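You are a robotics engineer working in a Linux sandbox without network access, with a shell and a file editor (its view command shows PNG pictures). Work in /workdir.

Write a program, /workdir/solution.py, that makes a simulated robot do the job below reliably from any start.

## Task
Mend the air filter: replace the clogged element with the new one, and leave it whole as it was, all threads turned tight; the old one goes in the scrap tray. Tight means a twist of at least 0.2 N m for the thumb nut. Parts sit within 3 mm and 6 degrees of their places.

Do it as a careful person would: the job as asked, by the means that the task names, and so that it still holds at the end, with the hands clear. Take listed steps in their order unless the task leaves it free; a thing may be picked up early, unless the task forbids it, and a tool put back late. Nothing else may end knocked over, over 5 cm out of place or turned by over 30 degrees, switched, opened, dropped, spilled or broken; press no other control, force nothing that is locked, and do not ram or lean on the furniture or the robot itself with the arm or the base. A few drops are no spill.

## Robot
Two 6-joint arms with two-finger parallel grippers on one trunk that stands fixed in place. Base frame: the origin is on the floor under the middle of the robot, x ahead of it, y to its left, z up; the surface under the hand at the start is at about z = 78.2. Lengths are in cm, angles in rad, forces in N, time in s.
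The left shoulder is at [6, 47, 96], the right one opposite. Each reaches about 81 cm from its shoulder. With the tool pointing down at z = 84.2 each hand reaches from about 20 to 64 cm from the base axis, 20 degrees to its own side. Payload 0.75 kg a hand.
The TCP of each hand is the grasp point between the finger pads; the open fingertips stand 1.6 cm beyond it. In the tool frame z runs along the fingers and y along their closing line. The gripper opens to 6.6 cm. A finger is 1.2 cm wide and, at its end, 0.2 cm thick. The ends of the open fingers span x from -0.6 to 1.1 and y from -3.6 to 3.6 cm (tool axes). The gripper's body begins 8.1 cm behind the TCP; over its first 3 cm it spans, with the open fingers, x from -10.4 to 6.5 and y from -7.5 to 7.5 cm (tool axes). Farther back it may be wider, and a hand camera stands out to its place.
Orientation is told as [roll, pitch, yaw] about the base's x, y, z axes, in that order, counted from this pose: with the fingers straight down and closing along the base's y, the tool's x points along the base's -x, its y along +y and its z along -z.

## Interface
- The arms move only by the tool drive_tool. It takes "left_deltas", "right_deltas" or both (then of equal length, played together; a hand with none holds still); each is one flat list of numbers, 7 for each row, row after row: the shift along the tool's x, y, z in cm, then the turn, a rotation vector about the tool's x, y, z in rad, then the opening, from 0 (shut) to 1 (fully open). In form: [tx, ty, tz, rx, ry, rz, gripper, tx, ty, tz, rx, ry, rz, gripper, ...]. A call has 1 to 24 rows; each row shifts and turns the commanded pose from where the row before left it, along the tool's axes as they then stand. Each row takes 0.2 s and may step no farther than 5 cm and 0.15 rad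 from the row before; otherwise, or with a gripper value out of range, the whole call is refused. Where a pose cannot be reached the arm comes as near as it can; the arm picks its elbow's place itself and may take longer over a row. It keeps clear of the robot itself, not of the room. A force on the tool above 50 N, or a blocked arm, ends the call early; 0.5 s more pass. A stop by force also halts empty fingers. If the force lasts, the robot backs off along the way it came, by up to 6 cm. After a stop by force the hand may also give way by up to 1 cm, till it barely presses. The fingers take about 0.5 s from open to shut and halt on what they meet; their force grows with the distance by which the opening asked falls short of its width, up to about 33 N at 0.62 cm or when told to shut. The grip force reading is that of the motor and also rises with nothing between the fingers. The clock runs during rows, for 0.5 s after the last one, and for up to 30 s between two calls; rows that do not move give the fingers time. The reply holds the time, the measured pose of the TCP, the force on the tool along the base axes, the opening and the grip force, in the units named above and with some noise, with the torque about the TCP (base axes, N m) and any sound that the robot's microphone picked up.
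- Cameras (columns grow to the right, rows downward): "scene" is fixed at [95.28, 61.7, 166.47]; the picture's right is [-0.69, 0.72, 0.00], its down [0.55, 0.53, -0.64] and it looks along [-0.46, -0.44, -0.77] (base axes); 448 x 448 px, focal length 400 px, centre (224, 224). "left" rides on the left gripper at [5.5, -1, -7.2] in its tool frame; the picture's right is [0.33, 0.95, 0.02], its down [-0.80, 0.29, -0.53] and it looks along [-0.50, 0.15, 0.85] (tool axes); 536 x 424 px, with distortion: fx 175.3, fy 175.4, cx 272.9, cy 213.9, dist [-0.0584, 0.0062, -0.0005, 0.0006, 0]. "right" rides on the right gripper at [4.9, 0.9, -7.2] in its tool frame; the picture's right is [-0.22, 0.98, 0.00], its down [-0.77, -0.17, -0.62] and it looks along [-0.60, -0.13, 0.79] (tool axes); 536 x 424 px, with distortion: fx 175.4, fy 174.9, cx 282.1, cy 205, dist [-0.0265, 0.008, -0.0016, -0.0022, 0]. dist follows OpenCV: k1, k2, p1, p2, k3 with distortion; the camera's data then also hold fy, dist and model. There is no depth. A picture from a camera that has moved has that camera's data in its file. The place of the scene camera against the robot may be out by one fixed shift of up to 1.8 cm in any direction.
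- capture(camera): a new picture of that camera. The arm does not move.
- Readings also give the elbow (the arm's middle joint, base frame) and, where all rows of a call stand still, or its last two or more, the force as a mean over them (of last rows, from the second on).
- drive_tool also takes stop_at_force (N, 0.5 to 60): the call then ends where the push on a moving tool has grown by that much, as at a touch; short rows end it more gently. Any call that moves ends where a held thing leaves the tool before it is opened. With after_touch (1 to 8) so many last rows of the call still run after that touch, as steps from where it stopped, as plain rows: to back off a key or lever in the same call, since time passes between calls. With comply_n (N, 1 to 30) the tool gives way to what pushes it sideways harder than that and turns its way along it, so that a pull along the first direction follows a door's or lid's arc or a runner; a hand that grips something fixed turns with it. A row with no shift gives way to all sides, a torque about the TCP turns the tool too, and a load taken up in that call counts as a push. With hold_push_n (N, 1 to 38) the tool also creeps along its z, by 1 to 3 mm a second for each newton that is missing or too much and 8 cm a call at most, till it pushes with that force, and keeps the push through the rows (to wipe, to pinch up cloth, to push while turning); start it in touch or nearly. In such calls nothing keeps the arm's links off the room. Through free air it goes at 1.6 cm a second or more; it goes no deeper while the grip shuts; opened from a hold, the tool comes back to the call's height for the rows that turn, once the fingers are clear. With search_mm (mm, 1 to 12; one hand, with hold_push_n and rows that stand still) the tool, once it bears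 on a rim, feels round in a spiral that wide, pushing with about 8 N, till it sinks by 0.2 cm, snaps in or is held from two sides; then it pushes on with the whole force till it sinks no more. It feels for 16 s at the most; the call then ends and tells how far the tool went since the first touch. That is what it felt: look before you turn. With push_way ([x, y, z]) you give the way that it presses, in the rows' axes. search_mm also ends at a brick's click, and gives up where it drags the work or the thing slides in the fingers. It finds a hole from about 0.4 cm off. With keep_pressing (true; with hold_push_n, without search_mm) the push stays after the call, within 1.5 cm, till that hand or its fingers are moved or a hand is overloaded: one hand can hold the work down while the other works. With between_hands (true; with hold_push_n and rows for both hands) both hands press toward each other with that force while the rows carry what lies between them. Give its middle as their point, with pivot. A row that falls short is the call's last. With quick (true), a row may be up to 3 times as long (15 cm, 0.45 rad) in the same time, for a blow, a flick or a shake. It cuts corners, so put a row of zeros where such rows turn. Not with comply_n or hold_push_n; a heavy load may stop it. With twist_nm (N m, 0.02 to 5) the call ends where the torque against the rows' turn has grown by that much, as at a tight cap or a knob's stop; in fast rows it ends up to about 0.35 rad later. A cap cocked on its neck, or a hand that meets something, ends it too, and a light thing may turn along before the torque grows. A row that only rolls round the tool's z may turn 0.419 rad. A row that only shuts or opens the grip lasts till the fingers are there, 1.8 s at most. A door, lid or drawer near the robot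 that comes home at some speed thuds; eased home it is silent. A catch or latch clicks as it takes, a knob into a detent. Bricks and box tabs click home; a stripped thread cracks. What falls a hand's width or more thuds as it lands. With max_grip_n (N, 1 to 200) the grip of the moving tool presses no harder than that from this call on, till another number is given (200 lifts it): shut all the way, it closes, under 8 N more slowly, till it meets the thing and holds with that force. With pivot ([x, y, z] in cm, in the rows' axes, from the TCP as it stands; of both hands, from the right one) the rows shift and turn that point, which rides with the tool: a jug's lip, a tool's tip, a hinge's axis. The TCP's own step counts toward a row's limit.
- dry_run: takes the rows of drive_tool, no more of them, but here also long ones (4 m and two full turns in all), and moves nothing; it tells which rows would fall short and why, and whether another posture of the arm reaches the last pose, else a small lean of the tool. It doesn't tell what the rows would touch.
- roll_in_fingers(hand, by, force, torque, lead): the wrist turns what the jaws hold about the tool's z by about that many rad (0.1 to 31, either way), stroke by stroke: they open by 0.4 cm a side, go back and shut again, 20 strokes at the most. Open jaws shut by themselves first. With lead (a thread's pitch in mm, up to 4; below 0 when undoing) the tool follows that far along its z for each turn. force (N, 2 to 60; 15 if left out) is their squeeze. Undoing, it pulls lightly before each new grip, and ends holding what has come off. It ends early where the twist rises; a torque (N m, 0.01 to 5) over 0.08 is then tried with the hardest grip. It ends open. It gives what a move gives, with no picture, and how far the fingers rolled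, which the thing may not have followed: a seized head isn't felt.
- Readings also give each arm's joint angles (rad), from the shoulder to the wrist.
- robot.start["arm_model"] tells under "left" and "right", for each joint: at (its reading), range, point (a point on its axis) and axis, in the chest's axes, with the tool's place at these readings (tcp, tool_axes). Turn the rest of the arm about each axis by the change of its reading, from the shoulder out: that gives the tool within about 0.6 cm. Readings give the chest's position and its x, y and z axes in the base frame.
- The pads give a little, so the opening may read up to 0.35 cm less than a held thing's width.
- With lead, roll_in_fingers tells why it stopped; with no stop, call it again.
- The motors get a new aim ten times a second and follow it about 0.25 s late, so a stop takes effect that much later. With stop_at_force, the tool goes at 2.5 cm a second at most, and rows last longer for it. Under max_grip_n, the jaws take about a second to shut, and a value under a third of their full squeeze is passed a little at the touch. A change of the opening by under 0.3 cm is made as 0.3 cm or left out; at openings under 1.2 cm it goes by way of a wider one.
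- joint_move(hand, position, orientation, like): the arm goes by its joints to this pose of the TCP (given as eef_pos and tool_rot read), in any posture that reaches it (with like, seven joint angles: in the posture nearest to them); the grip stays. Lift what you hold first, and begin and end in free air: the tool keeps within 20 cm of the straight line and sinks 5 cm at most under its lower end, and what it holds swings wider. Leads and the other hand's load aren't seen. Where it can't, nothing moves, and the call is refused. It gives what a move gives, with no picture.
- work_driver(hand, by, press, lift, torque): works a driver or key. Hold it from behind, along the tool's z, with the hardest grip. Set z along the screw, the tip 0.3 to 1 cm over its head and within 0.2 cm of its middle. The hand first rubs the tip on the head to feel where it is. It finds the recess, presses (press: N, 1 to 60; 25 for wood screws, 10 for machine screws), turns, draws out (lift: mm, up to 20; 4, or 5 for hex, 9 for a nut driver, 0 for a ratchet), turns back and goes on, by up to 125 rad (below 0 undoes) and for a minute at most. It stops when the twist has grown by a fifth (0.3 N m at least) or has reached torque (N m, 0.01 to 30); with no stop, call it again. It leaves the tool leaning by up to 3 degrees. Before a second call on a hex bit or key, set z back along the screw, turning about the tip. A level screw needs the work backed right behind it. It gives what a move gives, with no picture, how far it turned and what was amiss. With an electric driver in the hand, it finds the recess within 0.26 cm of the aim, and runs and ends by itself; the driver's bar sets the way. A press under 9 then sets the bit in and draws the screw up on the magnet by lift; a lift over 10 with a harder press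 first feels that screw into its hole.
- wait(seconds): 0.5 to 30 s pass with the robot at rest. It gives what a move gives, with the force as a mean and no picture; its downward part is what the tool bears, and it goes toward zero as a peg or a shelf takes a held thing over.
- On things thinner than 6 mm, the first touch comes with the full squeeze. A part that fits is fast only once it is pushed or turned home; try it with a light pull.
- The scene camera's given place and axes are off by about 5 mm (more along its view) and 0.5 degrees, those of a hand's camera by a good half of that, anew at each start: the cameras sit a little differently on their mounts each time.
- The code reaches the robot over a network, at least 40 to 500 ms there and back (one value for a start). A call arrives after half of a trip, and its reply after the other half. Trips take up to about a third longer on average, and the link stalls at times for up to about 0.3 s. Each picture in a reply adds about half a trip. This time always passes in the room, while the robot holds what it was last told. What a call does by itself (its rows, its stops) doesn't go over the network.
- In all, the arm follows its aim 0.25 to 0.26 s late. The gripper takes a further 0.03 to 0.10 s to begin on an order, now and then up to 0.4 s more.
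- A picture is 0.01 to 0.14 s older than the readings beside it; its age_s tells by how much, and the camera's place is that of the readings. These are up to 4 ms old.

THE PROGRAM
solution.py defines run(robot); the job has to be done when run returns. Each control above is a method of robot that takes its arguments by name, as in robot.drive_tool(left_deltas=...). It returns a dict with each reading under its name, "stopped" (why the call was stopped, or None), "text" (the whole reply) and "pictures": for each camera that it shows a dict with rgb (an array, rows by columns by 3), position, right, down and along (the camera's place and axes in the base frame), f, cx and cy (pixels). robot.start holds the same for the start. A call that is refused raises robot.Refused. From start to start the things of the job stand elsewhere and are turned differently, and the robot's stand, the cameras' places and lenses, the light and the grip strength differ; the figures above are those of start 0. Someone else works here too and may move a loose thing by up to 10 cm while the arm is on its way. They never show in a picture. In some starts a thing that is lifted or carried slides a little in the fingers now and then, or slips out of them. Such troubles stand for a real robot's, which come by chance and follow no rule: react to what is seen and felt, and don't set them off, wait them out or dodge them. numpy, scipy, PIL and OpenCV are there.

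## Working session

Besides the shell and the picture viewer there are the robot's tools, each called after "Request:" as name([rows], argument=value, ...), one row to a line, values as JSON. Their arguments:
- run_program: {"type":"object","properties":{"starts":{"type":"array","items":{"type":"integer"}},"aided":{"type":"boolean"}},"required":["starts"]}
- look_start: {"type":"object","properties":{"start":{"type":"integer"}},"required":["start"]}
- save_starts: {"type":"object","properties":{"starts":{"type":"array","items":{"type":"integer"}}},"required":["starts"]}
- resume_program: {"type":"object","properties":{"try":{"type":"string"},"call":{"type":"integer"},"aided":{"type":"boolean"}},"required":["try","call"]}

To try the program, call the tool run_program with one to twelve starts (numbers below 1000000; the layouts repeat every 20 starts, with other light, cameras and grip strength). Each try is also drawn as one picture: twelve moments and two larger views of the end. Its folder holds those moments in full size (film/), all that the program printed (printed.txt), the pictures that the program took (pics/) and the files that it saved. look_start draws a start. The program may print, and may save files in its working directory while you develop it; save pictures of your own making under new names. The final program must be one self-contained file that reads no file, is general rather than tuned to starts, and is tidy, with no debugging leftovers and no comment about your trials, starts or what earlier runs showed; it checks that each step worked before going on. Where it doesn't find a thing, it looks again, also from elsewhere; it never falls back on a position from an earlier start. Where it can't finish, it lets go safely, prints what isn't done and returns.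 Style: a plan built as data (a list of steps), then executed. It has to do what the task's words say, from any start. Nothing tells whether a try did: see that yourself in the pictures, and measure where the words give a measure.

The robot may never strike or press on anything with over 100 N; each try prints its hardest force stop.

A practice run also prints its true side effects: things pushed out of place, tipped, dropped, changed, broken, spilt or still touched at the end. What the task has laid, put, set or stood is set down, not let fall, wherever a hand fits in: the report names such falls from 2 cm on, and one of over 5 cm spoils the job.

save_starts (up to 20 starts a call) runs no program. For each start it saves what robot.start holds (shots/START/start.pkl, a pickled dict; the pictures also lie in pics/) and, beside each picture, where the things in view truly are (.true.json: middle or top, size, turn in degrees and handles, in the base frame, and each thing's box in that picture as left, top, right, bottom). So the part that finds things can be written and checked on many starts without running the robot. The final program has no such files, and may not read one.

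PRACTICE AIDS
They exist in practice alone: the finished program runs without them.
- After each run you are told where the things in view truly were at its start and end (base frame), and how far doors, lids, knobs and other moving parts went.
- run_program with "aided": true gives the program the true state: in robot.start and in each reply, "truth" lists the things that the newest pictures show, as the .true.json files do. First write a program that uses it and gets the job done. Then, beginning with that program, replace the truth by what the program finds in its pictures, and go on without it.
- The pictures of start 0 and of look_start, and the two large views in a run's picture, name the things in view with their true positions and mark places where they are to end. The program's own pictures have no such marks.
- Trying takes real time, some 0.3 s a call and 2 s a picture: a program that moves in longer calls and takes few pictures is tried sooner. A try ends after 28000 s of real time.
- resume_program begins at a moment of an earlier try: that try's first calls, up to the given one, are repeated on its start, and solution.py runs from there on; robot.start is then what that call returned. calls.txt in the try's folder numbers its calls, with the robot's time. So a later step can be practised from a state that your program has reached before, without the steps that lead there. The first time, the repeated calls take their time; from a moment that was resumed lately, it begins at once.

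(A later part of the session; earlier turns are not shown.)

View /workdir/pics/a.png

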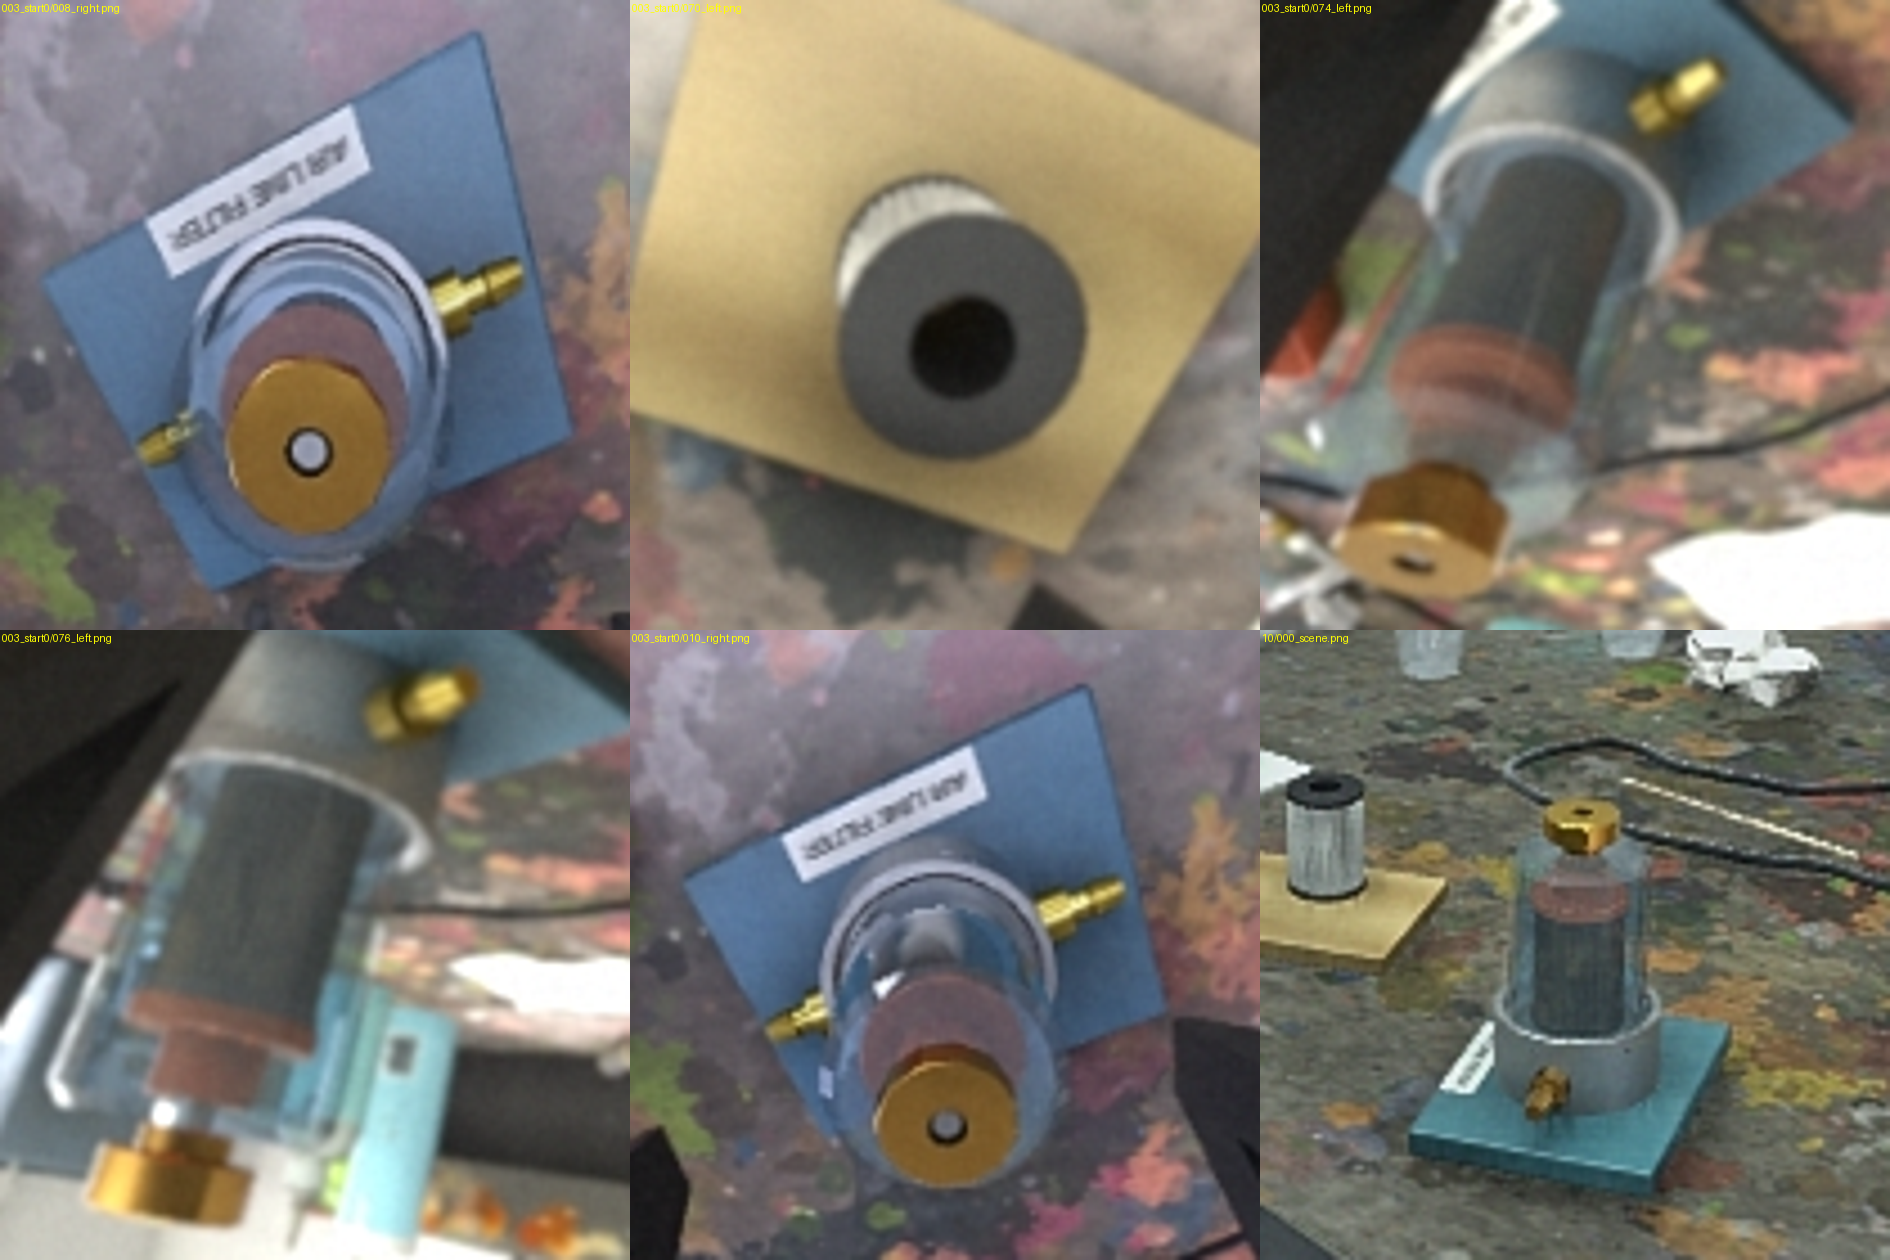

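```bash
cd /workdir && cat > dev/logger.py <<'EOF'

# ---- development only: records every call ----
import pickle as _pk, time as _tm
class _Log:
    def __init__(s, robot):
        s._r = robot; s.start = robot.start; s.Refused = robot.Refused
        s._f = open('log.pkl', 'wb'); s._n = 0; s.truth = {}
        s._put('start', {}, robot.start)
    def _put(s, name, kw, r):
        for t in r.get('truth', []) or []: s.truth[t['name']] = t
        _pk.dump((s._n, name, kw, r), s._f); s._f.flush()
    def note(s, tag, obj):
        _pk.dump((s._n, 'note', {'tag': tag}, {'obj': obj}), s._f); s._f.flush()
    def __getattr__(s, name):
        fn = getattr(s._r, name)
        def call(**kw):
            s._n += 1
            try:
                r = fn(**kw)
            except s.Refused as e:
                s._put(name, kw, {'refused': str(e)}); print('  REFUSED', s._n, name, e); raise
            s._put(name, kw, r)
            extra = [l for l in r.get('text', '').split('\n') if not l.startswith(('time_s', 'left_', 'right_', 'chest', 'taken', 'left joints allow', 'right joints allow'))]
            if extra: print('  [%d %s]' % (s._n, name), ' | '.join(extra))
            return r
        return call
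EOF
cat > dev/exp0.py <<'EOF'
import numpy as np
from scipy.spatial.transform import Rotation as Rot
R0=np.diag([-1.,1,-1])
def rot(rpy): return Rot.from_euler('xyz',rpy).as_matrix()@R0
class A:
    def __init__(s,robot,h):
        s.r=robot;s.h=h;st=robot.start
        s.p=np.array(st[h+'_eef_pos']);s.R=rot(st[h+'_tool_rot']);s.g=1
        s.sh=np.array([6,47 if h=='left' else -47,96.])
    def show(s,r,tag):
        h=s.h
        print(tag,r['time_s'],r[h+'_eef_pos'],r[h+'_tool_rot'],r[h+'_ft_force'],r[h+'_moment'],r[h+'_gripper_width'],r[h+'_gripper_force'],r['stopped'])
    def go(s,p,R,g=None,step=2.5,**kw):
        if g is not None: s.g=g
        p=np.array(p,float)
        rv=Rot.from_matrix(s.R.T@R).as_rotvec()
        n=int(max(1,np.ceil(np.linalg.norm(p-s.p)/step),np.ceil(np.linalg.norm(rv)/0.14)))
        rows=[];Rc=s.R
        for i in range(n):
            rows+=list(Rc.T@(p-s.p)/n)+list(rv/n)+[s.g]
            Rc=Rc@Rot.from_rotvec(rv/n).as_matrix()
        rows+=[0,0,0,0,0,0,s.g]*min(2,24-n)
        r=s.r.drive_tool(**{s.h+'_deltas':[float(v) for v in rows]},**kw)
        s.p,s.R=p,R
        s.r.note('cmd',(s.h,p,R))
        return r
EOF
cat > dev/e1.py <<'EOF'
def run(robot):
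    robot=_Log(robot)
    L,R=A(robot,'left'),A(robot,'right')
    for a,o,sg in ((R,L,-1),(L,R,1)):
        o.go([26,-sg*24,108],rot([0,0,sg*0.5]))
        for x,y,z,pi,ya in [(36,22,102,0,0),(44,20,101,0,0),(42,12,100,0,-.5),(34,4,101,0,-.8),(34,4,101,0,0.6),(40,0,101,-.3,-.8),(46,8,101,-.3,-.8),
                            (38,14,97,0,-2.3),(38,14,97,0,-1.5),(38,14,97,0,-.7),(38,14,97,0,0.1),(38,14,97,0,.9),(38,14,107,0,0),(50,16,99,-.4,-.6),(31,14,98,0,-.6)]:
            r=a.go([x,sg*y,z],rot([0,pi,sg*ya]))
            robot.capture(camera=a.h)
        for g in (0.75,0.5,0.25,0):
            r=a.go(a.p,a.R,g); a.show(r,g); robot.capture(camera=a.h)
        a.go(a.p,a.R,1)
    print(robot.dry_run(left_deltas=[-10,0,0,0,0,0,1]*5)['text'])
    r=L.go([60,0,100],L.R); L.show(r,'far')
    r=robot.joint_move(hand='left',position=[38,14,100],orientation=[0,0,0]); L.show(r,'jm')
    r=robot.joint_move(hand='left',position=[38.2,14,100],orientation=[0,0,0]); L.show(r,'jm')
    r=robot.joint_move(hand='left',position=[38.2,14.2,100],orientation=[0,0,0]); L.show(r,'jm')
EOF
cat dev/exp0.py dev/logger.py dev/e1.py > solution.py
```

```text
(no output)
```

Request:
run_program(starts=[0,3,7], aided=true)

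```text
start 0: the program ran to its end; ended at 113 s after 85 calls; force stops 0; side effects: none; picture: runs/004_start0/film.png
truly, at the start (base frame, cm): air filter base middle [46.9, -10.9, 84.3], turned -80.0 degrees; new element middle [37.6, 13.9, 81.6], turned -164.0 degrees; element retainer middle [46.9, -10.9, 87.9], turned -80.0 degrees; filter bowl middle [46.9, -10.9, 85.6], turned -80.0 degrees; thumb nut middle [46.9, -10.9, 89.9], turned -80.0 degrees; clogged element middle [46.9, -10.9, 84.6], turned -80.0 degrees; scrap top [41.7, -28.1, 78.6], turned -126.0 degrees; scrap tray middle [41.7, -28.1, 79.6], turned -126.0 degrees; spares board middle [35.7, 16.1, 78.7], turned -92.0 degrees; used cotton swab middle [65.0, 12.5, 78.4], turned -84.0 degrees; airbrush needle stop middle [63.4, -36.7, 78.8], turned to 0.0 degrees (shut 0.0, open 360.0); air hose middle [68.2, 2.3, 79.1]; airbrush middle [63.1, -43.2, 79.1], turned -81.0 degrees
truly, at the end (base frame, cm): air filter base middle [46.9, -10.9, 84.3], turned -80.0 degrees; new element middle [37.6, 13.9, 81.6], turned -164.0 degrees; element retainer middle [46.9, -10.9, 87.9], turned -80.0 degrees; filter bowl middle [46.9, -10.9, 85.6], turned -80.0 degrees; thumb nut middle [46.9, -10.9, 89.9], turned -80.0 degrees; clogged element middle [46.9, -10.9, 84.6], turned -80.0 degrees; scrap top [41.7, -28.1, 78.6], turned -126.0 degrees; spares board middle [35.7, 16.1, 78.7], turned -92.0 degrees; scrap tray middle [41.7, -28.1, 79.6], turned -126.0 degrees; used cotton swab middle [65.0, 12.5, 78.4], turned -84.0 degrees; air filter leaflet middle [38.7, 49.0, 91.4], turned -94.0 degrees; air hose middle [68.2, 2.3, 79.1]; mixing cup middle [65.3, 37.8, 80.3],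 turned -100.0 degrees
truly, parts that move: airbrush needle stop turns from 0 (shut) to 360 (open) degrees: 0 at the start, 0 to 0 on the way, 0 at the end; airbrush air button slides from 0 (shut) to 2 (open) mm: -0 at the start, -0 to -0 on the way, -0 at the end; airbrush paint lever turns from 0 (shut) to 22 (open) degrees: -0 at the start, -0 to -0 on the way, -0 at the end
0.75 45.2 [31.29, -13.95, 97.62] [-0.007, 0.009, 0.599] [2.8, 4.8, 0.3] [0.03, -0.08, 0.03] 4.99 0.1 None
0.5 47.4 [31.27, -13.99, 97.66] [-0.007, 0.007, 0.595] [3.3, 5.5, 0.4] [-0.01, -0.06, -0.01] 3.3 0.1 None
0.25 49.3 [31.27, -14.11, 97.67] [-0.01, 0.011, 0.595] [1.9, 1.0, -1.2] [0.07, 0.01, 0.05] 1.69 0.1 None
0 51.1 [31.29, -14.02, 97.67] [-0.009, 0.007, 0.594] [4.2, 4.5, -0.2] [-0.08, 0.01, 0.06] 0.0 25.5 None
0.75 99.1 [31.18, 14.07, 97.83] [0.002, -0.002, -0.595] [5.5, -4.5, 0.7] [0.02, 0.08, -0.07] 4.99 0.1 None
0.5 100.9 [31.08, 14.1, 97.86] [0.0, 0.003, -0.595] [2.3, -1.6, -0.3] [-0.02, -0.01, -0.03] 3.3 0.0 None
0.25 102.8 [31.15, 14.07, 97.83] [0.002, -0.002, -0.595] [4.6, -4.9, 0.9] [0.01, 0.13, 0.0] 1.69 0.0 None
0 104.4 [31.04, 14.07, 97.81] [-0.002, 0.003, -0.595] [3.2, -4.4, -0.2] [0.04, -0.07, -0.05] 0.0 26.0 None
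  [81 dry_run] left hand would fall short: row 2, 3, 4, 5 (row 2: the arm is stretched; short by 4.4 cm and 0.0 rad; no clear posture reaches the last pose from here)
left hand would fall short: row 2, 3, 4, 5 (row 2: the arm is stretched; short by 4.4 cm and 0.0 rad; no clear posture reaches the last pose from here)
  [82 drive_tool] left hand out of reach, approached as far as the arm can: row 7 (row 7: the arm is stretched; short by 1.5 cm and 0.0 rad)
far 108.8 [45.02, 6.98, 98.95] [0.002, 0.007, -0.602] [-4.4, 2.3, -0.4] [-0.03, -0.02, 0.08] 6.6 0.0 None
jm 110.8 [38.11, 13.99, 98.53] [0.023, 0.022, -0.009] [6.6, -5.4, 1.0] [0.07, 0.05, -0.1] 6.6 0.0 None
jm 111.8 [38.03, 14.07, 98.54] [0.022, 0.023, -0.004] [-0.1, 0.1, -1.3] [-0.01, -0.07, -0.05] 6.6 0.1 None
jm 112.7 [38.03, 14.07, 98.54] [0.022, 0.023, -0.004] [3.6, -5.0, 0.2] [0.0, 0.02, 0.02] 6.6 0.1 None

start 3: the program ran to its end; ended at 120 s after 85 calls; force stops 0; side effects: none; picture: runs/004_start3/film.png
truly, at the start (base frame, cm): air filter base middle [37.9, 10.4, 84.7], turned -27.0 degrees; new element middle [39.0, 32.8, 82.0], turned 95.0 degrees; element retainer middle [37.9, 10.4, 88.2], turned -27.0 degrees; filter bowl middle [37.9, 10.4, 86.0], turned -27.0 degrees; thumb nut middle [37.9, 10.4, 90.2], turned -27.0 degrees; clogged element middle [37.9, 10.4, 84.9], turned -27.0 degrees; scrap top [41.9, -10.1, 79.1], turned -99.0 degrees; scrap tray middle [41.9, -10.1, 80.2], turned -99.0 degrees; spares board middle [35.5, 31.7, 79.1], turned -75.0 degrees
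truly, at the end (base frame, cm): air filter base middle [37.9, 10.4, 84.7], turned -27.0 degrees; new element middle [39.0, 32.8, 82.0], turned 95.0 degrees; element retainer middle [37.9, 10.4, 88.2], turned -27.0 degrees; filter bowl middle [37.9, 10.4, 86.0], turned -27.0 degrees; thumb nut middle [37.9, 10.4, 90.2], turned -27.0 degrees; clogged element middle [37.9, 10.4, 84.9], turned -27.0 degrees; scrap top [41.9, -10.1, 79.1], turned -99.0 degrees; spares board middle [35.5, 31.7, 79.1], turned -75.0 degrees; scrap tray middle [41.9, -10.1, 80.2], turned -99.0 degrees; used cotton swab middle [64.4, 31.2, 78.8], turned -81.0 degrees; air hose middle [68.5, 22.1, 79.5]
truly, parts that move: airbrush needle stop turns from 0 (shut) to 360 (open) degrees: 0 at the start, 0 to 0 on the way, 0 at the end; airbrush air button slides from 0 (shut) to 2 (open) mm: -0 at the start, -0 to -0 on the way, -0 at the end
0.75 48.5 [31.15, -13.89, 97.88] [-0.003, 0.003, 0.6] [3.6, 5.2, 0.7] [0.09, -0.06, 0.0] 5.0 0.0 None
0.5 50.7 [31.15, -13.89, 97.85] [-0.003, 0.001, 0.6] [3.9, 5.1, 0.8] [-0.1, 0.05, 0.06] 3.3 0.1 None
0.25 52.8 [31.04, -13.99, 97.83] [-0.005, 0.009, 0.601] [2.3, 2.4, -0.4] [0.06, -0.04, 0.02] 1.7 0.0 None
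0 54.8 [31.04, -13.99, 97.83] [-0.005, 0.009, 0.601] [2.6, 3.6, -0.2] [-0.06, 0.01, 0.03] 0.0 26.0 None
0.75 104.8 [31.37, 13.99, 97.64] [0.009, 0.009, -0.599] [4.8, -4.8, -0.1] [-0.02, -0.08, -0.07] 5.0 0.0 None
0.5 106.8 [31.35, 14.0, 97.62] [0.009, 0.01, -0.599] [4.7, -5.9, -0.3] [-0.03, -0.07, -0.08] 3.3 0.1 None
0.25 108.9 [31.33, 14.0, 97.61] [0.009, 0.01, -0.599] [4.8, -5.2, 0.3] [-0.05, -0.08, -0.11] 1.7 0.0 None
0 111.0 [31.31, 14.02, 97.61] [0.009, 0.012, -0.599] [3.1, -3.6, 0.1] [-0.05, -0.05, -0.07] 0.0 25.6 None
  [81 dry_run] left hand would fall short: row 2, 3, 4, 5 (row 2: the arm is stretched; short by 4.6 cm and 0.0 rad; no clear posture reaches the last pose from here)
left hand would fall short: row 2, 3, 4, 5 (row 2: the arm is stretched; short by 4.6 cm and 0.0 rad; no clear posture reaches the last pose from here)
  [82 drive_tool] left hand out of reach, approached as far as the arm can: row 7 (row 7: the arm is stretched; short by 1.7 cm and 0.0 rad)
far 115.7 [45.47, 7.52, 98.62] [0.004, 0.017, -0.588] [-3.7, 3.3, -0.2] [-0.06, -0.01, 0.05] 6.58 0.0 None
jm 117.8 [38.23, 14.07, 98.57] [0.024, 0.023, -0.002] [6.7, -6.3, 1.7] [-0.02, 0.07, -0.07] 6.58 0.0 None
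jm 118.8 [38.17, 14.11, 98.48] [0.026, 0.023, -0.002] [2.5, -2.1, -1.2] [-0.07, 0.03, 0.0] 6.58 0.1 None
jm 119.8 [38.17, 14.12, 98.49] [0.026, 0.023, -0.002] [6.6, -6.4, 1.5] [0.04, 0.1, 0.0] 6.58 0.1 None

start 7: the program ran to its end; ended at 98 s after 85 calls; force stops 0; side effects: none; picture: runs/004_start7/film.png
truly, at the start (base frame, cm): air filter base middle [47.9, 5.2, 83.4], turned -78.0 degrees; new element middle [58.1, 25.4, 80.6], turned -155.0 degrees; element retainer middle [47.9, 5.2, 87.1], turned -78.0 degrees; filter bowl middle [47.9, 5.2, 84.8], turned -78.0 degrees; thumb nut middle [47.9, 5.2, 89.4], turned 27.0 degrees; clogged element middle [47.9, 5.2, 83.7], turned -78.0 degrees; scrap top [48.3, -22.5, 77.5], turned -100.0 degrees; scrap tray middle [48.3, -22.5, 78.6], turned -100.0 degrees; spares board middle [59.9, 27.2, 77.6], turned -103.0 degrees
truly, at the end (base frame, cm): air filter base middle [47.9, 5.2, 83.4], turned -78.0 degrees; new element middle [58.1, 25.4, 80.6], turned -155.0 degrees; element retainer middle [47.9, 5.2, 87.1], turned -78.0 degrees; filter bowl middle [47.9, 5.2, 84.8], turned -78.0 degrees; thumb nut middle [47.9, 5.2, 89.4], turned 27.0 degrees; clogged element middle [47.9, 5.2, 83.7], turned -78.0 degrees; scrap top [48.3, -22.5, 77.5], turned -100.0 degrees; spares board middle [59.9, 27.2, 77.6], turned -103.0 degrees; scrap tray middle [48.3, -22.5, 78.6], turned -100.0 degrees; used cotton swab middle [77.1, 16.9, 77.3], turned -100.0 degrees; air hose middle [76.8, 7.1, 78.0]
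truly, parts that move: airbrush needle stop turns from 0 (shut) to 360 (open) degrees: 0 at the start, 0 to 0 on the way, 0 at the end; airbrush air button slides from 0 (shut) to 2 (open) mm: -0 at the start, -0 to -0 on the way, -0 at the end
0.75 39.9 [31.2, -13.77, 97.83] [-0.001, 0.007, 0.599] [4.3, 5.2, -0.1] [0.01, -0.05, 0.03] 5.0 0.0 None
0.5 41.4 [31.15, -13.75, 97.83] [0.0, 0.007, 0.599] [3.0, 4.3, 0.3] [0.03, -0.12, 0.02] 3.3 0.0 None
0.25 42.8 [31.12, -13.82, 97.79] [0.002, 0.005, 0.598] [4.8, 6.3, 1.1] [-0.08, 0.03, 0.04] 1.7 0.1 None
0 44.3 [31.1, -13.96, 97.77] [-0.004, 0.009, 0.599] [3.4, 3.7, -0.4] [-0.08, 0.01, 0.03] 0.0 25.6 None
0.75 86.3 [31.18, 13.92, 97.58] [0.005, 0.007, -0.599] [3.4, -5.3, 0.1] [-0.05, -0.09, -0.03] 5.0 0.0 None
0.5 88.0 [31.18, 13.98, 97.59] [0.007, 0.01, -0.599] [3.7, -5.3, -0.2] [-0.09, -0.03, -0.03] 3.3 0.1 None
0.25 89.5 [31.23, 13.99, 97.58] [0.009, 0.007, -0.599] [4.4, -5.6, 0.7] [0.07, 0.13, -0.03] 1.7 0.1 None
0 91.0 [31.1, 13.98, 97.55] [0.005, 0.011, -0.599] [2.0, -3.1, -1.2] [-0.04, -0.1, 0.01] 0.0 25.6 None
  [81 dry_run] left hand would fall short: row 2, 3, 4, 5 (row 2: the arm is stretched; short by 4.6 cm and 0.0 rad; no clear posture reaches the last pose from here)
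left hand would fall short: row 2, 3, 4, 5 (row 2: the arm is stretched; short by 4.6 cm and 0.0 rad; no clear posture reaches the last pose from here)
  [82 drive_tool] left hand out of reach, approached as far as the arm can: row 7 (row 7: the arm is stretched; short by 1.8 cm and 0.0 rad)
far 94.8 [44.93, 6.98, 98.91] [0.005, 0.009, -0.597] [-5.4, 4.3, -0.9] [-0.02, -0.08, 0.08] 6.6 0.1 None
jm 96.6 [38.1, 13.99, 98.51] [0.028, 0.026, -0.005] [6.0, -5.8, 1.9] [0.08, -0.02, -0.1] 6.6 0.1 None
jm 97.4 [38.07, 14.02, 98.54] [0.026, 0.024, -0.002] [0.9, -1.3, -1.1] [-0.03, -0.05, -0.02] 6.6 0.0 None
jm 98.2 [38.06, 14.03, 98.54] [0.026, 0.024, -0.002] [5.8, -6.4, 1.6] [0.05, 0.01, 0.0] 6.6 0.1 None
```

```bash
cd /workdir; ls runs runs/*start3; df -h .
```

```text
runs:
002_start17
003_start0
004_start0
004_start3
004_start7

runs/004_start3:
calls.txt
film
film.png
log.pkl
pics
printed.txt
solution.py
Filesystem      Size  Used Avail Use% Mounted on
/dev/vda        252G  1.6G   80G   2% /
```

```bash
cd /workdir && cat > dev/ld.py <<'EOF'
import pickle,numpy as np
def load(d):
    out=[]
    with open(d+'/log.pkl','rb') as f:
        while True:
            try: out.append(pickle.load(f))
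            except Exception: break
    return out
EOF
cat > dev/ba0.py <<'EOF'
import sys,time,cv2,numpy as np,pickle
sys.path.insert(0,'/workdir/dev')
from ld import load
from exp0 import rot
from scipy.spatial.transform import Rotation as Rot
from scipy.optimize import least_squares
import scipy.sparse as sp
np.set_printoptions(precision=2,suppress=True,linewidth=200)
class Shot:
    def __init__(s,p):
        s.rgb=p['rgb']; s.K=np.array([[p['f'],0,p['cx']-.5],[0,p.get('fy',p['f']),p['cy']-.5],[0,0,1]]); s.d=np.array(p.get('dist',np.zeros(5)),float)
        s.R=Rot.from_matrix(np.array([p['right'],p['down'],p['along']]).T).as_matrix(); s.t=np.array(p['position'],float)
        s.R0,s.t0=s.R.copy(),s.t.copy()
    def project(s,P):
        c=(P-s.t)@s.R; z=np.maximum(c[...,2],1e-3); x=np.clip(c[...,0]/z,-3,3);y=np.clip(c[...,1]/z,-3,3)
        k1,k2,p1,p2,_=s.d; r=x*x+y*y; g=1+k1*r+k2*r*r
        return np.stack([s.K[0,0]*(x*g+2*p1*x*y+p2*(r+2*x*x))+s.K[0,2], s.K[1,1]*(y*g+p1*(r+2*y*y)+2*p2*x*y)+s.K[1,2]],-1)
    def norm(s,P):
        c=(P-s.t)@s.R; return c/np.linalg.norm(c,axis=-1,keepdims=True)
CELL=0.125;X0,Y0=18,-50;NX,NY=480,800
def ortho(s,zt):
    gx,gy=np.meshgrid(X0+CELL*np.arange(NX),Y0+CELL*np.arange(NY)); P=np.stack([gx,gy,np.full_like(gx,zt)],-1)
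    uv=s.project(P).astype(np.float32)
    g=np.log(s.rgb.astype(np.float32).mean(2)+10)
    o=cv2.remap(g,uv[...,0],uv[...,1],cv2.INTER_LINEAR)
    m=cv2.remap(s.free,uv[...,0],uv[...,1],cv2.INTER_NEAREST)*(np.hypot(gx-s.t[0],gy-s.t[1])<1.4*(s.t[2]-zt))
    m=m.astype(np.float32)
    B=lambda a,k:cv2.GaussianBlur(a*m,(0,0),k)/(cv2.GaussianBlur(m,(0,0),k)+1e-4)
    hp=B(o,1.0)-B(o,5); hp=hp/np.sqrt(B(hp*hp,8)+0.015**2)
    return np.clip(128+45*hp*m,0,255).astype(np.uint8),cv2.erode(m.astype(np.uint8),np.ones((15,15)))
def W(p,zt): return np.c_[X0+CELL*p[:,0],Y0+CELL*p[:,1],np.full(len(p),zt)]
def solve(S,pairs,zt,sig):
    for it in range(8):
        n=len(S);H=np.zeros((6*n,6*n));b=np.zeros(6*n);allr=[]
        for i,j,a,c in pairs:
            Js=[];Ps=[]
            for k,d in ((i,a),(j,c)):
                D=d@S[k].R.T; l=(zt-S[k].t[2])/D[:,2]; V=D*l[:,None]; Ps.append(S[k].t+V)
                M=np.zeros((len(d),2,3));M[:,0,0]=M[:,1,1]=1;M[:,:,2]=-D[:,:2]/D[:,2:]
                Js.append(np.concatenate([M,np.cross(V[:,None,:],M)],2))
            r=(Ps[0]-Ps[1])[:,:2]; e=np.linalg.norm(r,axis=1); allr.append(e)
            w=1/(1+(e/(sig*(1+8*.4**it)))**2)**2/sig**2
            J=np.concatenate([Js[0],-Js[1]],2); ix=np.r_[6*i:6*i+6,6*j:6*j+6]
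            H[np.ix_(ix,ix)]+=np.einsum('n,nak,nal->kl',w,J,J,optimize=True); b[ix]+=np.einsum('n,nak,na->k',w,J,r)
        for k,s in enumerate(S):
            H[6*k:6*k+3,6*k:6*k+3]+=np.eye(3); b[6*k:6*k+3]+=s.t-s.t0
            H[6*k+3:6*k+6,6*k+3:6*k+6]+=np.eye(3)
        g=np.zeros(6*n);g[2::6]=1; H+=1e6*np.outer(g,g); b+=1e6*g*sum(s.t[2]-s.t0[2] for s in S)
        dx=-np.linalg.solve(H,b).reshape(n,6)
        for s,d in zip(S,dx): s.t=s.t+d[:3]; s.R=Rot.from_rotvec(d[3:]).as_matrix()@s.R
    e=np.concatenate(allr); print('pairs',len(pairs),'n',len(e),'median',np.median(e))
def main(d):
    L=load(d);S=[];last=None;cmd={}
    T={t['name']:t for t in L[0][3]['truth']}; zt=T['air filter base']['foot_top_z'][0]
    for n,name,kw,r in L:
        if name=='note': cmd[r['obj'][0]]=r['obj'][1:]
        if 'left_eef_pos' in r: last=r
        if name=='capture' and kw['camera']!='scene':
            h=kw['camera'];s=Shot(r['pictures'][h]);s.h=h;s.q=np.array(last[h+'_joint angles']);s.p=np.array(last[h+'_eef_pos']);s.Rt=rot(last[h+'_tool_rot']);s.w=last[h+'_gripper_width'];s.cmd=cmd[h];s.F=np.array(last[h+'_ft_force'])
            dark=cv2.morphologyEx((cv2.blur(s.rgb.max(2),(3,3))<70).astype(np.uint8),cv2.MORPH_OPEN,np.ones((9,9)))
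            s.free=1-cv2.dilate(dark,np.ones((9,9))); S.append(s)
    t=time.time();sift=cv2.SIFT_create(600);F=[]
    for s in S:
        o,m=ortho(s,zt);k,de=sift.detectAndCompute(o,m);F.append((np.array([p.pt for p in k]),de))
    pairs=[];bf=cv2.BFMatcher()
    for i in range(len(S)):
        for j in range(i):
            mm=[a for a,b in bf.knnMatch(F[i][1],F[j][1],k=2) if a.distance<.75*b.distance]
            if len(mm)<12: continue
            a=F[i][0][[m.queryIdx for m in mm]];c=F[j][0][[m.trainIdx for m in mm]]
            H,inl=cv2.findHomography(a,c,cv2.RANSAC,2.0);inl=inl.ravel()>0
            if inl.sum()>15: pairs.append((i,j,S[i].norm(W(a[inl],zt)),S[j].norm(W(c[inl],zt))))
    solve(S,pairs,zt,.15);print(time.time()-t)
    O=[ortho(s,zt) for s in S];pp=[]
    for i,j,_,_ in pairs:
        a=cv2.goodFeaturesToTrack(O[i][0],200,.05,10,mask=O[i][1]*O[j][1],blockSize=9)
        c,ok,err=cv2.calcOpticalFlowPyrLK(O[i][0],O[j][0],a,None,winSize=(19,19),maxLevel=1)
        k=(ok.ravel()>0)&(err.ravel()<20)
        pp.append((i,j,S[i].norm(W(a[k,0],zt)),S[j].norm(W(c[k,0],zt))))
    solve(S,pp,zt,.05);print(time.time()-t)
    O=[ortho(s,zt) for s in S]
    mos=sum(o.astype(float)*m for o,m in O)/(sum(m.astype(float) for o,m in O)+1e-6)
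    cv2.imwrite('/workdir/pics/a.png',np.hstack([O[0][0],O[20][0],mos.astype(np.uint8)]))
    pickle.dump(([s.__dict__ for s in S],L[0][3]),open(d+'/ba.pkl','wb'))
if __name__=='__main__':
    for d in sys.argv[1:]: main(d)
EOF
python3 dev/ba0.py runs/004_start3 runs/004_start7 runs/004_start0
cat > dev/an0.py <<'EOF'
import sys,pickle,numpy as np
sys.path.insert(0,'/workdir/dev')
from ba0 import *
for d in sys.argv[1:]:
    S,st=pickle.load(open(d+'/ba.pkl','rb'))
    for h in ('right','left'):
        c=Shot(st['pictures'][h]);Rt=rot(st[h+'_tool_rot']);Rm=Rt.T@c.R;tm=Rt.T@(c.t-st[h+'_eef_pos']);print(d,h,tm)
        for s in [s for s in S if s['h']==h][:16]:
            Rv=s['R']@Rm.T;pv=s['t']-Rv@tm;Rk=s['R0']@Rm.T;pk=s['t0']-Rk@tm
            print(pk,s['q'][[0,1,3,4,5,6]],'dp',pv-pk,'dRw',np.degrees(Rot.from_matrix(Rv@Rk.T).as_rotvec()),'dRt',np.degrees(Rot.from_matrix(Rk.T@Rv).as_rotvec()))
EOF
python3 dev/an0.py runs/004_start0
```

```text
pairs 597 n 53379 median 0.027713195967487277
5.268219470977783
pairs 597 n 68486 median 0.01661620650496349
9.162472009658813
pairs 610 n 51815 median 0.03903252330745194
5.504058837890625
pairs 610 n 76618 median 0.025676270185971767
9.601962804794312
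pairs 684 n 66098 median 0.03898112261007741
5.5991504192352295
pairs 684 n 96491 median 0.02344194319596467
10.142194032669067
runs/004_start0 right [ 4.8  0.9 -7.2]
[ 36.04 -21.78 101.65] [0.7  0.12 1.56 0.   1.46 0.69] dp [0.08 0.28 0.2 ] dRw [ 0.36 -0.12  1.16] dRt [-0.35 -0.13 -1.16]
[ 43.77 -19.95 101.02] [0.62 0.37 1.22 0.   1.55 0.62] dp [0.02 0.45 0.2 ] dRw [ 0.37 -0.14  1.19] dRt [-0.37 -0.14 -1.19]
[ 42.06 -12.15 100.09] [ 0.77  0.53  1.01 -0.    1.61  0.28] dp [-0.2   0.18  0.14] dRw [0.25 0.   1.18] dRt [-0.22 -0.12 -1.18]
[ 34.06  -4.21 101.04] [ 0.99  0.58  0.88 -0.01  1.69  0.2 ] dp [-0.37 -0.09  0.11] dRw [0.17 0.06 1.19] dRt [-0.16 -0.09 -1.19]
[ 34.14  -4.01 101.06] [ 0.99  0.59  0.87 -0.01  1.68  1.59] dp [-0.3   0.47  0.12] dRw [ 0.43 -0.24  1.19] dRt [-0.5   0.04 -1.19]
[ 39.75   0.1  101.06] [ 0.97  0.63  0.83 -0.06  1.4   0.17] dp [-0.53 -0.   -0.01] dRw [0.2  0.14 1.28] dRt [-0.6  -0.05 -1.15]
[ 46.1   -7.9  100.01] [ 0.77  0.54  1.01  0.01  1.31 -0.02] dp [-0.29  0.14  0.04] dRw [0.2  0.1  1.27] dRt [-0.55 -0.07 -1.17]
[ 38.27 -14.04  96.43] [ 0.8   0.39  1.36 -0.    1.41 -1.49] dp [ 0.54 -0.16  0.18] dRw [-0.26 -0.18  1.16] dRt [-0.03  0.32 -1.16]
[ 38.31 -14.06  96.45] [ 0.8   0.39  1.36 -0.01  1.41 -0.69] dp [ 0.18 -0.2   0.16] dRw [-0.07  0.03  1.16] dRt [-0.01  0.07 -1.16]
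[ 38.29 -14.03  96.46] [ 0.8   0.39  1.36 -0.    1.41  0.1 ] dp [-0.12  0.02  0.15] dRw [0.18 0.05 1.16] dRt [-0.16 -0.09 -1.17]
[ 38.28 -14.05  96.45] [ 0.8   0.39  1.36 -0.    1.41  0.9 ] dp [-0.14  0.4   0.16] dRw [ 0.38 -0.12  1.17] dRt [-0.38 -0.09 -1.17]
[ 38.23 -13.98  96.44] [ 0.8   0.39  1.36 -0.    1.41  1.7 ] dp [0.12 0.65 0.16] dRw [ 0.38 -0.41  1.17] dRt [-0.56  0.03 -1.17]
[ 38.07 -14.23 106.97] [ 0.8   0.37  1.02 -0.    1.76  0.81] dp [-0.18  0.35  0.17] dRw [ 0.38 -0.13  1.19] dRt [-0.37 -0.13 -1.19]
[ 50.   -15.92  99.47] [ 0.62  0.36  1.34 -0.01  1.03  0.03] dp [-0.11  0.29  0.05] dRw [0.29 0.05 1.3 ] dRt [-0.76 -0.12 -1.09]
[ 31.33 -13.91  97.59] [ 0.92  0.23  1.56 -0.01  1.37  0.32] dp [-0.13 -0.1   0.18] dRw [0.24 0.03 1.15] dRt [-0.21 -0.12 -1.15]
[ 31.27 -13.93  97.6 ] [ 0.92  0.23  1.56 -0.    1.37  0.32] dp [-0.13 -0.08  0.18] dRw [0.23 0.05 1.16] dRt [-0.21 -0.09 -1.16]
runs/004_start0 left [ 5.51 -1.04 -7.29]
[ 35.62  22.17 102.04] [0.69 0.1  1.58 0.01 1.46 0.68] dp [-0.09  0.33 -0.15] dRw [1.97 0.33 0.95] dRt [-1.96  0.35 -0.96]
[ 43.71  19.94 101.18] [0.62 0.37 1.22 0.01 1.55 0.62] dp [-0.14  0.43 -0.16] dRw [1.96 0.43 1.1 ] dRt [-1.95  0.43 -1.11]
[ 41.85  12.3  100.19] [0.77 0.51 1.03 0.01 1.6  0.27] dp [ 0.06  0.39 -0.19] dRw [1.98 0.2  1.16] dRt [-1.64  1.11 -1.17]
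[ 33.98   4.24 101.17] [0.99 0.57 0.9  0.   1.67 0.2 ] dp [ 0.3   0.24 -0.18] dRw [ 1.91 -0.26  1.27] dRt [-1.53  1.17 -1.26]
[ 34.1    4.11 101.28] [0.99 0.57 0.89 0.   1.67 1.58] dp [ 0.31  0.36 -0.19] dRw [ 1.82 -0.24  1.3 ] dRt [-1.37 -1.23 -1.29]
[ 39.6   -0.05 101.3 ] [ 0.97  0.61  0.85 -0.05  1.38  0.17] dp [ 0.38  0.31 -0.28] dRw [ 1.89 -0.15  1.35] dRt [-1.76  1.25 -0.86]
[ 46.     7.91 100.24] [ 0.77  0.53  1.02  0.01  1.3  -0.02] dp [ 0.12  0.4  -0.34] dRw [1.95 0.2  1.11] dRt [-1.49  1.53 -0.72]
[38.24 14.1  96.58] [ 0.79  0.38  1.37  0.    1.4  -1.49] dp [-0.07  0.3  -0.18] dRw [2.07 0.04 0.87] dRt [ 1.39  1.53 -0.88]
[38.08 14.25 96.59] [ 0.8   0.37  1.37  0.    1.41 -0.7 ] dp [-0.    0.27 -0.16] dRw [2.07 0.14 0.88] dRt [-0.    2.07 -0.89]
[38.05 14.26 96.6 ] [0.8  0.37 1.37 0.   1.41 0.09] dp [ 0.05  0.28 -0.18] dRw [1.99 0.16 0.88] dRt [-1.41  1.4  -0.89]
[38.02 14.19 96.6 ] [0.8  0.37 1.37 0.   1.41 0.89] dp [ 0.07  0.36 -0.17] dRw [1.92 0.13 0.87] dRt [-1.91 -0.05 -0.89]
[38.03 14.2  96.61] [0.8  0.37 1.37 0.   1.41 1.7 ] dp [ 0.03  0.41 -0.17] dRw [1.86 0.05 0.87] dRt [-1.2  -1.42 -0.88]
[ 37.87  14.35 106.99] [0.8  0.36 1.05 0.   1.74 0.8 ] dp [ 0.06  0.35 -0.17] dRw [1.94 0.15 1.36] dRt [-1.93  0.14 -1.36]
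[49.79 15.95 99.63] [0.62 0.36 1.35 0.   1.03 0.02] dp [-0.05  0.38 -0.35] dRw [1.92 0.51 0.88] dRt [-1.55  1.49 -0.31]
[31.09 14.06 97.86] [0.92 0.21 1.57 0.   1.36 0.32] dp [ 0.15  0.19 -0.18] dRw [ 1.96 -0.05  0.82] dRt [-1.65  1.06 -0.83]
[31.17 14.07 97.83] [ 0.92  0.21  1.57 -0.    1.36  0.32] dp [ 0.15  0.19 -0.16] dRw [ 1.94 -0.07  0.81] dRt [-1.65  1.03 -0.81]
```

View /workdir/pics/a.png

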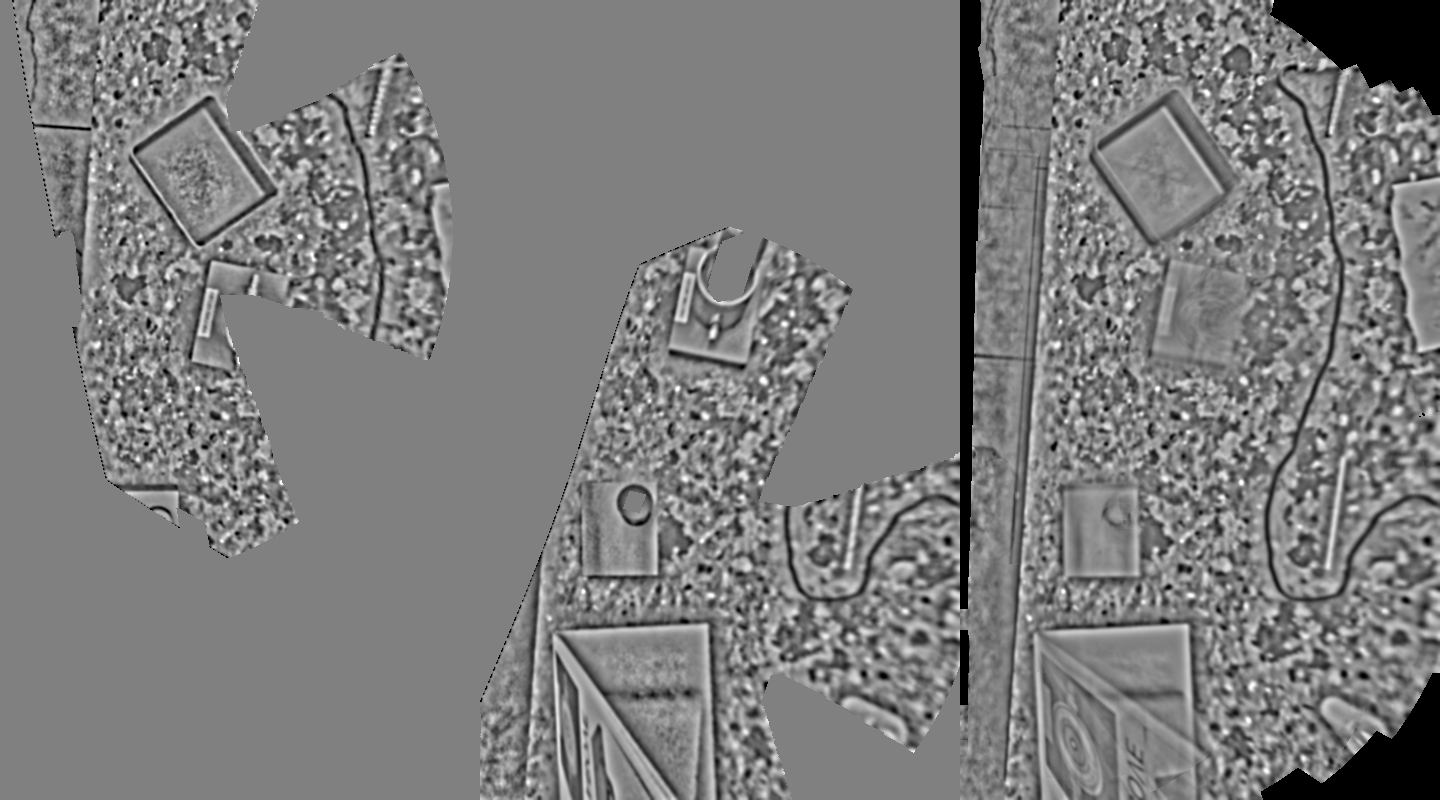

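```bash
cd /workdir && cat > dev/an1.py <<'EOF'
import sys,pickle,numpy as np
sys.path.insert(0,'/workdir/dev')
from ba0 import *
def fk(M,q):
    R=np.eye(3);t=np.array([0,0,96.]);ax=[];pt=[]
    for k in (0,1,3,4,5,6):
        a=np.array(M['axis'][k]);a/=np.linalg.norm(a);p=np.array(M['point'][k]);ax.append(R@a);pt.append(R@p+t)
        Q=Rot.from_rotvec(a*(q[k]-M['at'][k])).as_matrix();t=t+R@(p-Q@p);R=R@Q
    return R@np.array(M['tcp'])+t,R@np.array(M['tool_axes']).T,np.array(ax),np.array(pt)
for d in sys.argv[1:]:
    S,st=pickle.load(open(d+'/ba.pkl','rb'))
    rows=[];rhs=[];NP=27;fe=[]
    for hi,h in enumerate(('right','left')):
        M=st['arm_model'][h];SS=[s for s in S if s['h']==h]
        tms=np.array([s['Rt'].T@(s['t0']-s['p']) for s in SS]);tm=tms.mean(0);Rm=Rot.from_matrix([s['Rt'].T@s['R0'] for s in SS]).mean().as_matrix()
        print(h,'mount',tm,tms.std(0))
        for s in SS:
            Rv=s['R']@Rm.T;pv=s['t']-Rv@tm;Rk=s['R0']@Rm.T;pk=s['t0']-Rk@tm
            p,R,ax,pt=fk(M,s['q']);fe.append(p-s['p'])
            J=np.vstack([np.cross(ax,p-pt).T,ax.T])
            A=np.zeros((6,2*NP+1));o=hi*NP
            A[:,o:o+6]=J
            A[:3,o+6:o+9]=np.eye(3)
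            A[:3,o+9:o+12]=Rk
            A[3:,o+12:o+15]=Rk;A[:3,o+12:o+15]=np.cross(Rk.T,-Rk@tm).T
            A[3:,o+15:o+18]=np.eye(3)
            com=p-Rk[:,2]*10
            tq=lambda k,c:np.cross(c-pt[k],[0,0,-1])@ax[k]/50
            A[:,o+18]=J[:,1]*(tq(1,com)+tq(1,pt[2])+.5*tq(1,pt[3]))/2;A[:,o+19]=J[:,2]*(tq(2,com)+.5*tq(2,pt[3]));A[:,o+20]=J[:,4]*tq(4,com)
            A[:3,-1]=(s['t']-[40,0,78])
            y=np.r_[pv-pk,Rot.from_matrix(Rv@Rk.T).as_rotvec()]
            w=np.r_[[1/.03]*3,[1/.001]*3];rows.append(A*w[:,None]);rhs.append(y*w)
        print('  mean err',np.mean([r/w for r in rhs[-len(SS):]],0)*[1,1,1,57.3,57.3,57.3])
    print('fk err',np.abs(fe).max(0))
    A=np.vstack(rows);y=np.concatenate(rhs)
    pr=np.r_[np.tile(np.r_[[.05]*6,[1.5]*3,[.3]*3,[.006]*3,[.03]*3,[.03]*3,[1]*6],2),.05]
    H=A.T@A+np.diag(1/pr**2);x=np.linalg.solve(H,A.T@y);sd=np.sqrt(np.diag(np.linalg.inv(H)));r=((y-A@x).reshape(-1,6)/w)*[1,1,1,57.3,57.3,57.3]
    print(d,'res',r.std(0).round(3),'scale %.4f +- %.4f'%(x[-1],sd[-1]))
    for o,v in ((0,x),(NP,x),(0,sd)): print('  dq',np.degrees(v[o:o+6]),'base',v[o+6:o+9],'cam',v[o+9:o+12],np.degrees(v[o+12:o+15]),'Rw',np.degrees(v[o+15:o+18]),'sag',np.degrees(v[o+18:o+21]))
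EOF
python3 dev/an1.py runs/004_start0 runs/004_start3 runs/004_start7
```

```text
right mount [ 4.81  0.9  -7.18] [0.01 0.02 0.02]
  mean err [-0.1   0.13  0.14  0.23 -0.04  1.19]
left mount [ 5.5  -1.05 -7.29] [0.02 0.01 0.01]
  mean err [ 0.09  0.3  -0.2   1.95  0.07  0.99]
fk err [0.08 0.08 0.09]
runs/004_start0 res [0.01 0.01 0.01 0.01 0.02 0.01] scale -0.0003 +- 0.0009
  dq [ 1.41  0.21  0.23  0.06 -0.13  0.3 ] base [ 0.99 -0.72 -0.02] cam [ 0.43  0.07 -0.25] [-0.29  0.17  0.  ] Rw [-0.11 -0.17  0.07] sag [ 0.09 -0.74  0.72]
  dq [-0.79  0.19 -0.78 -1.45  1.43  0.18] base [-0.55 -0.71 -0.12] cam [-0.09  0.01  0.06] [0.05 0.08 0.  ] Rw [0.04 0.17 0.16] sag [-0.06  0.66 -0.9 ]
  dq [0.06 0.2  0.46 0.07 0.17 0.36] base [0.05 0.05 0.14] cam [0.01 0.03 0.07] [0.02 0.02 0.34] Rw [0.1  0.09 0.12] sag [0.12 0.59 0.78]
right mount [ 4.71  0.94 -6.98] [0.02 0.01 0.02]
  mean err [ 0.06 -0.13 -0.06  0.08 -0.54 -1.16]
left mount [ 5.08 -1.56 -6.98] [0.01 0.01 0.01]
  mean err [ 0.15  0.47  0.14  4.57 -1.2  -1.55]
fk err [0.05 0.05 0.07]
runs/004_start3 res [0.02 0.02 0.04 0.02 0.02 0.01] scale 0.0106 +- 0.0009
  dq [ 0.99 -0.02  0.4  -0.29 -0.18  2.17] base [ 0.72 -0.52 -0.01] cam [0.14 0.08 0.32] [-0.08 -0.18  0.03] Rw [-0.01 -0.22 -0.  ] sag [ 0.04 -0.44  0.41]
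  dq [ 0.22  0.16  2.32 -3.35  2.38 -1.14] base [ 0.16 -0.85 -0.01] cam [ 0.03 -0.15 -0.23] [-0.09  0.    0.03] Rw [ 0.16 -0.61  0.11] sag [ 0.25 -2.8   1.89]
  dq [0.06 0.2  0.46 0.08 0.17 0.36] base [0.05 0.05 0.14] cam [0.01 0.03 0.08] [0.02 0.02 0.34] Rw [0.1  0.09 0.12] sag [0.12 0.59 0.78]
right mount [ 5.29  1.96 -7.39] [0.02 0.02 0.02]
  mean err [-0.    0.04  0.09  0.06  0.15 -1.95]
left mount [ 4.97 -1.05 -7.2 ] [0.01 0.02 0.02]
  mean err [-0.05 -0.23 -0.14 -0.68  0.58  0.69]
fk err [0.05 0.06 0.08]
runs/004_start7 res [0.01 0.01 0.01 0.01 0.01 0.01] scale -0.0066 +- 0.0009
  dq [-0.14  0.04 -0.97 -0.08  0.09  1.74] base [-0.21  0.15 -0.05] cam [ 0.1  -0.2  -0.19] [-0.14  0.07  0.06] Rw [-0.19  0.19 -0.04] sag [ 0.01  0.78 -0.79]
  dq [-0.06  0.06 -0.01  0.68 -0.22  0.64] base [0.05 0.23 0.03] cam [-0.02 -0.21 -0.02] [0.08 0.23 0.02] Rw [-0.03  0.07 -0.05] sag [-0.01 -0.12  0.25]
  dq [0.06 0.2  0.46 0.08 0.17 0.36] base [0.05 0.05 0.14] cam [0.02 0.03 0.07] [0.02 0.02 0.34] Rw [0.1  0.09 0.12] sag [0.12 0.58 0.77]
```

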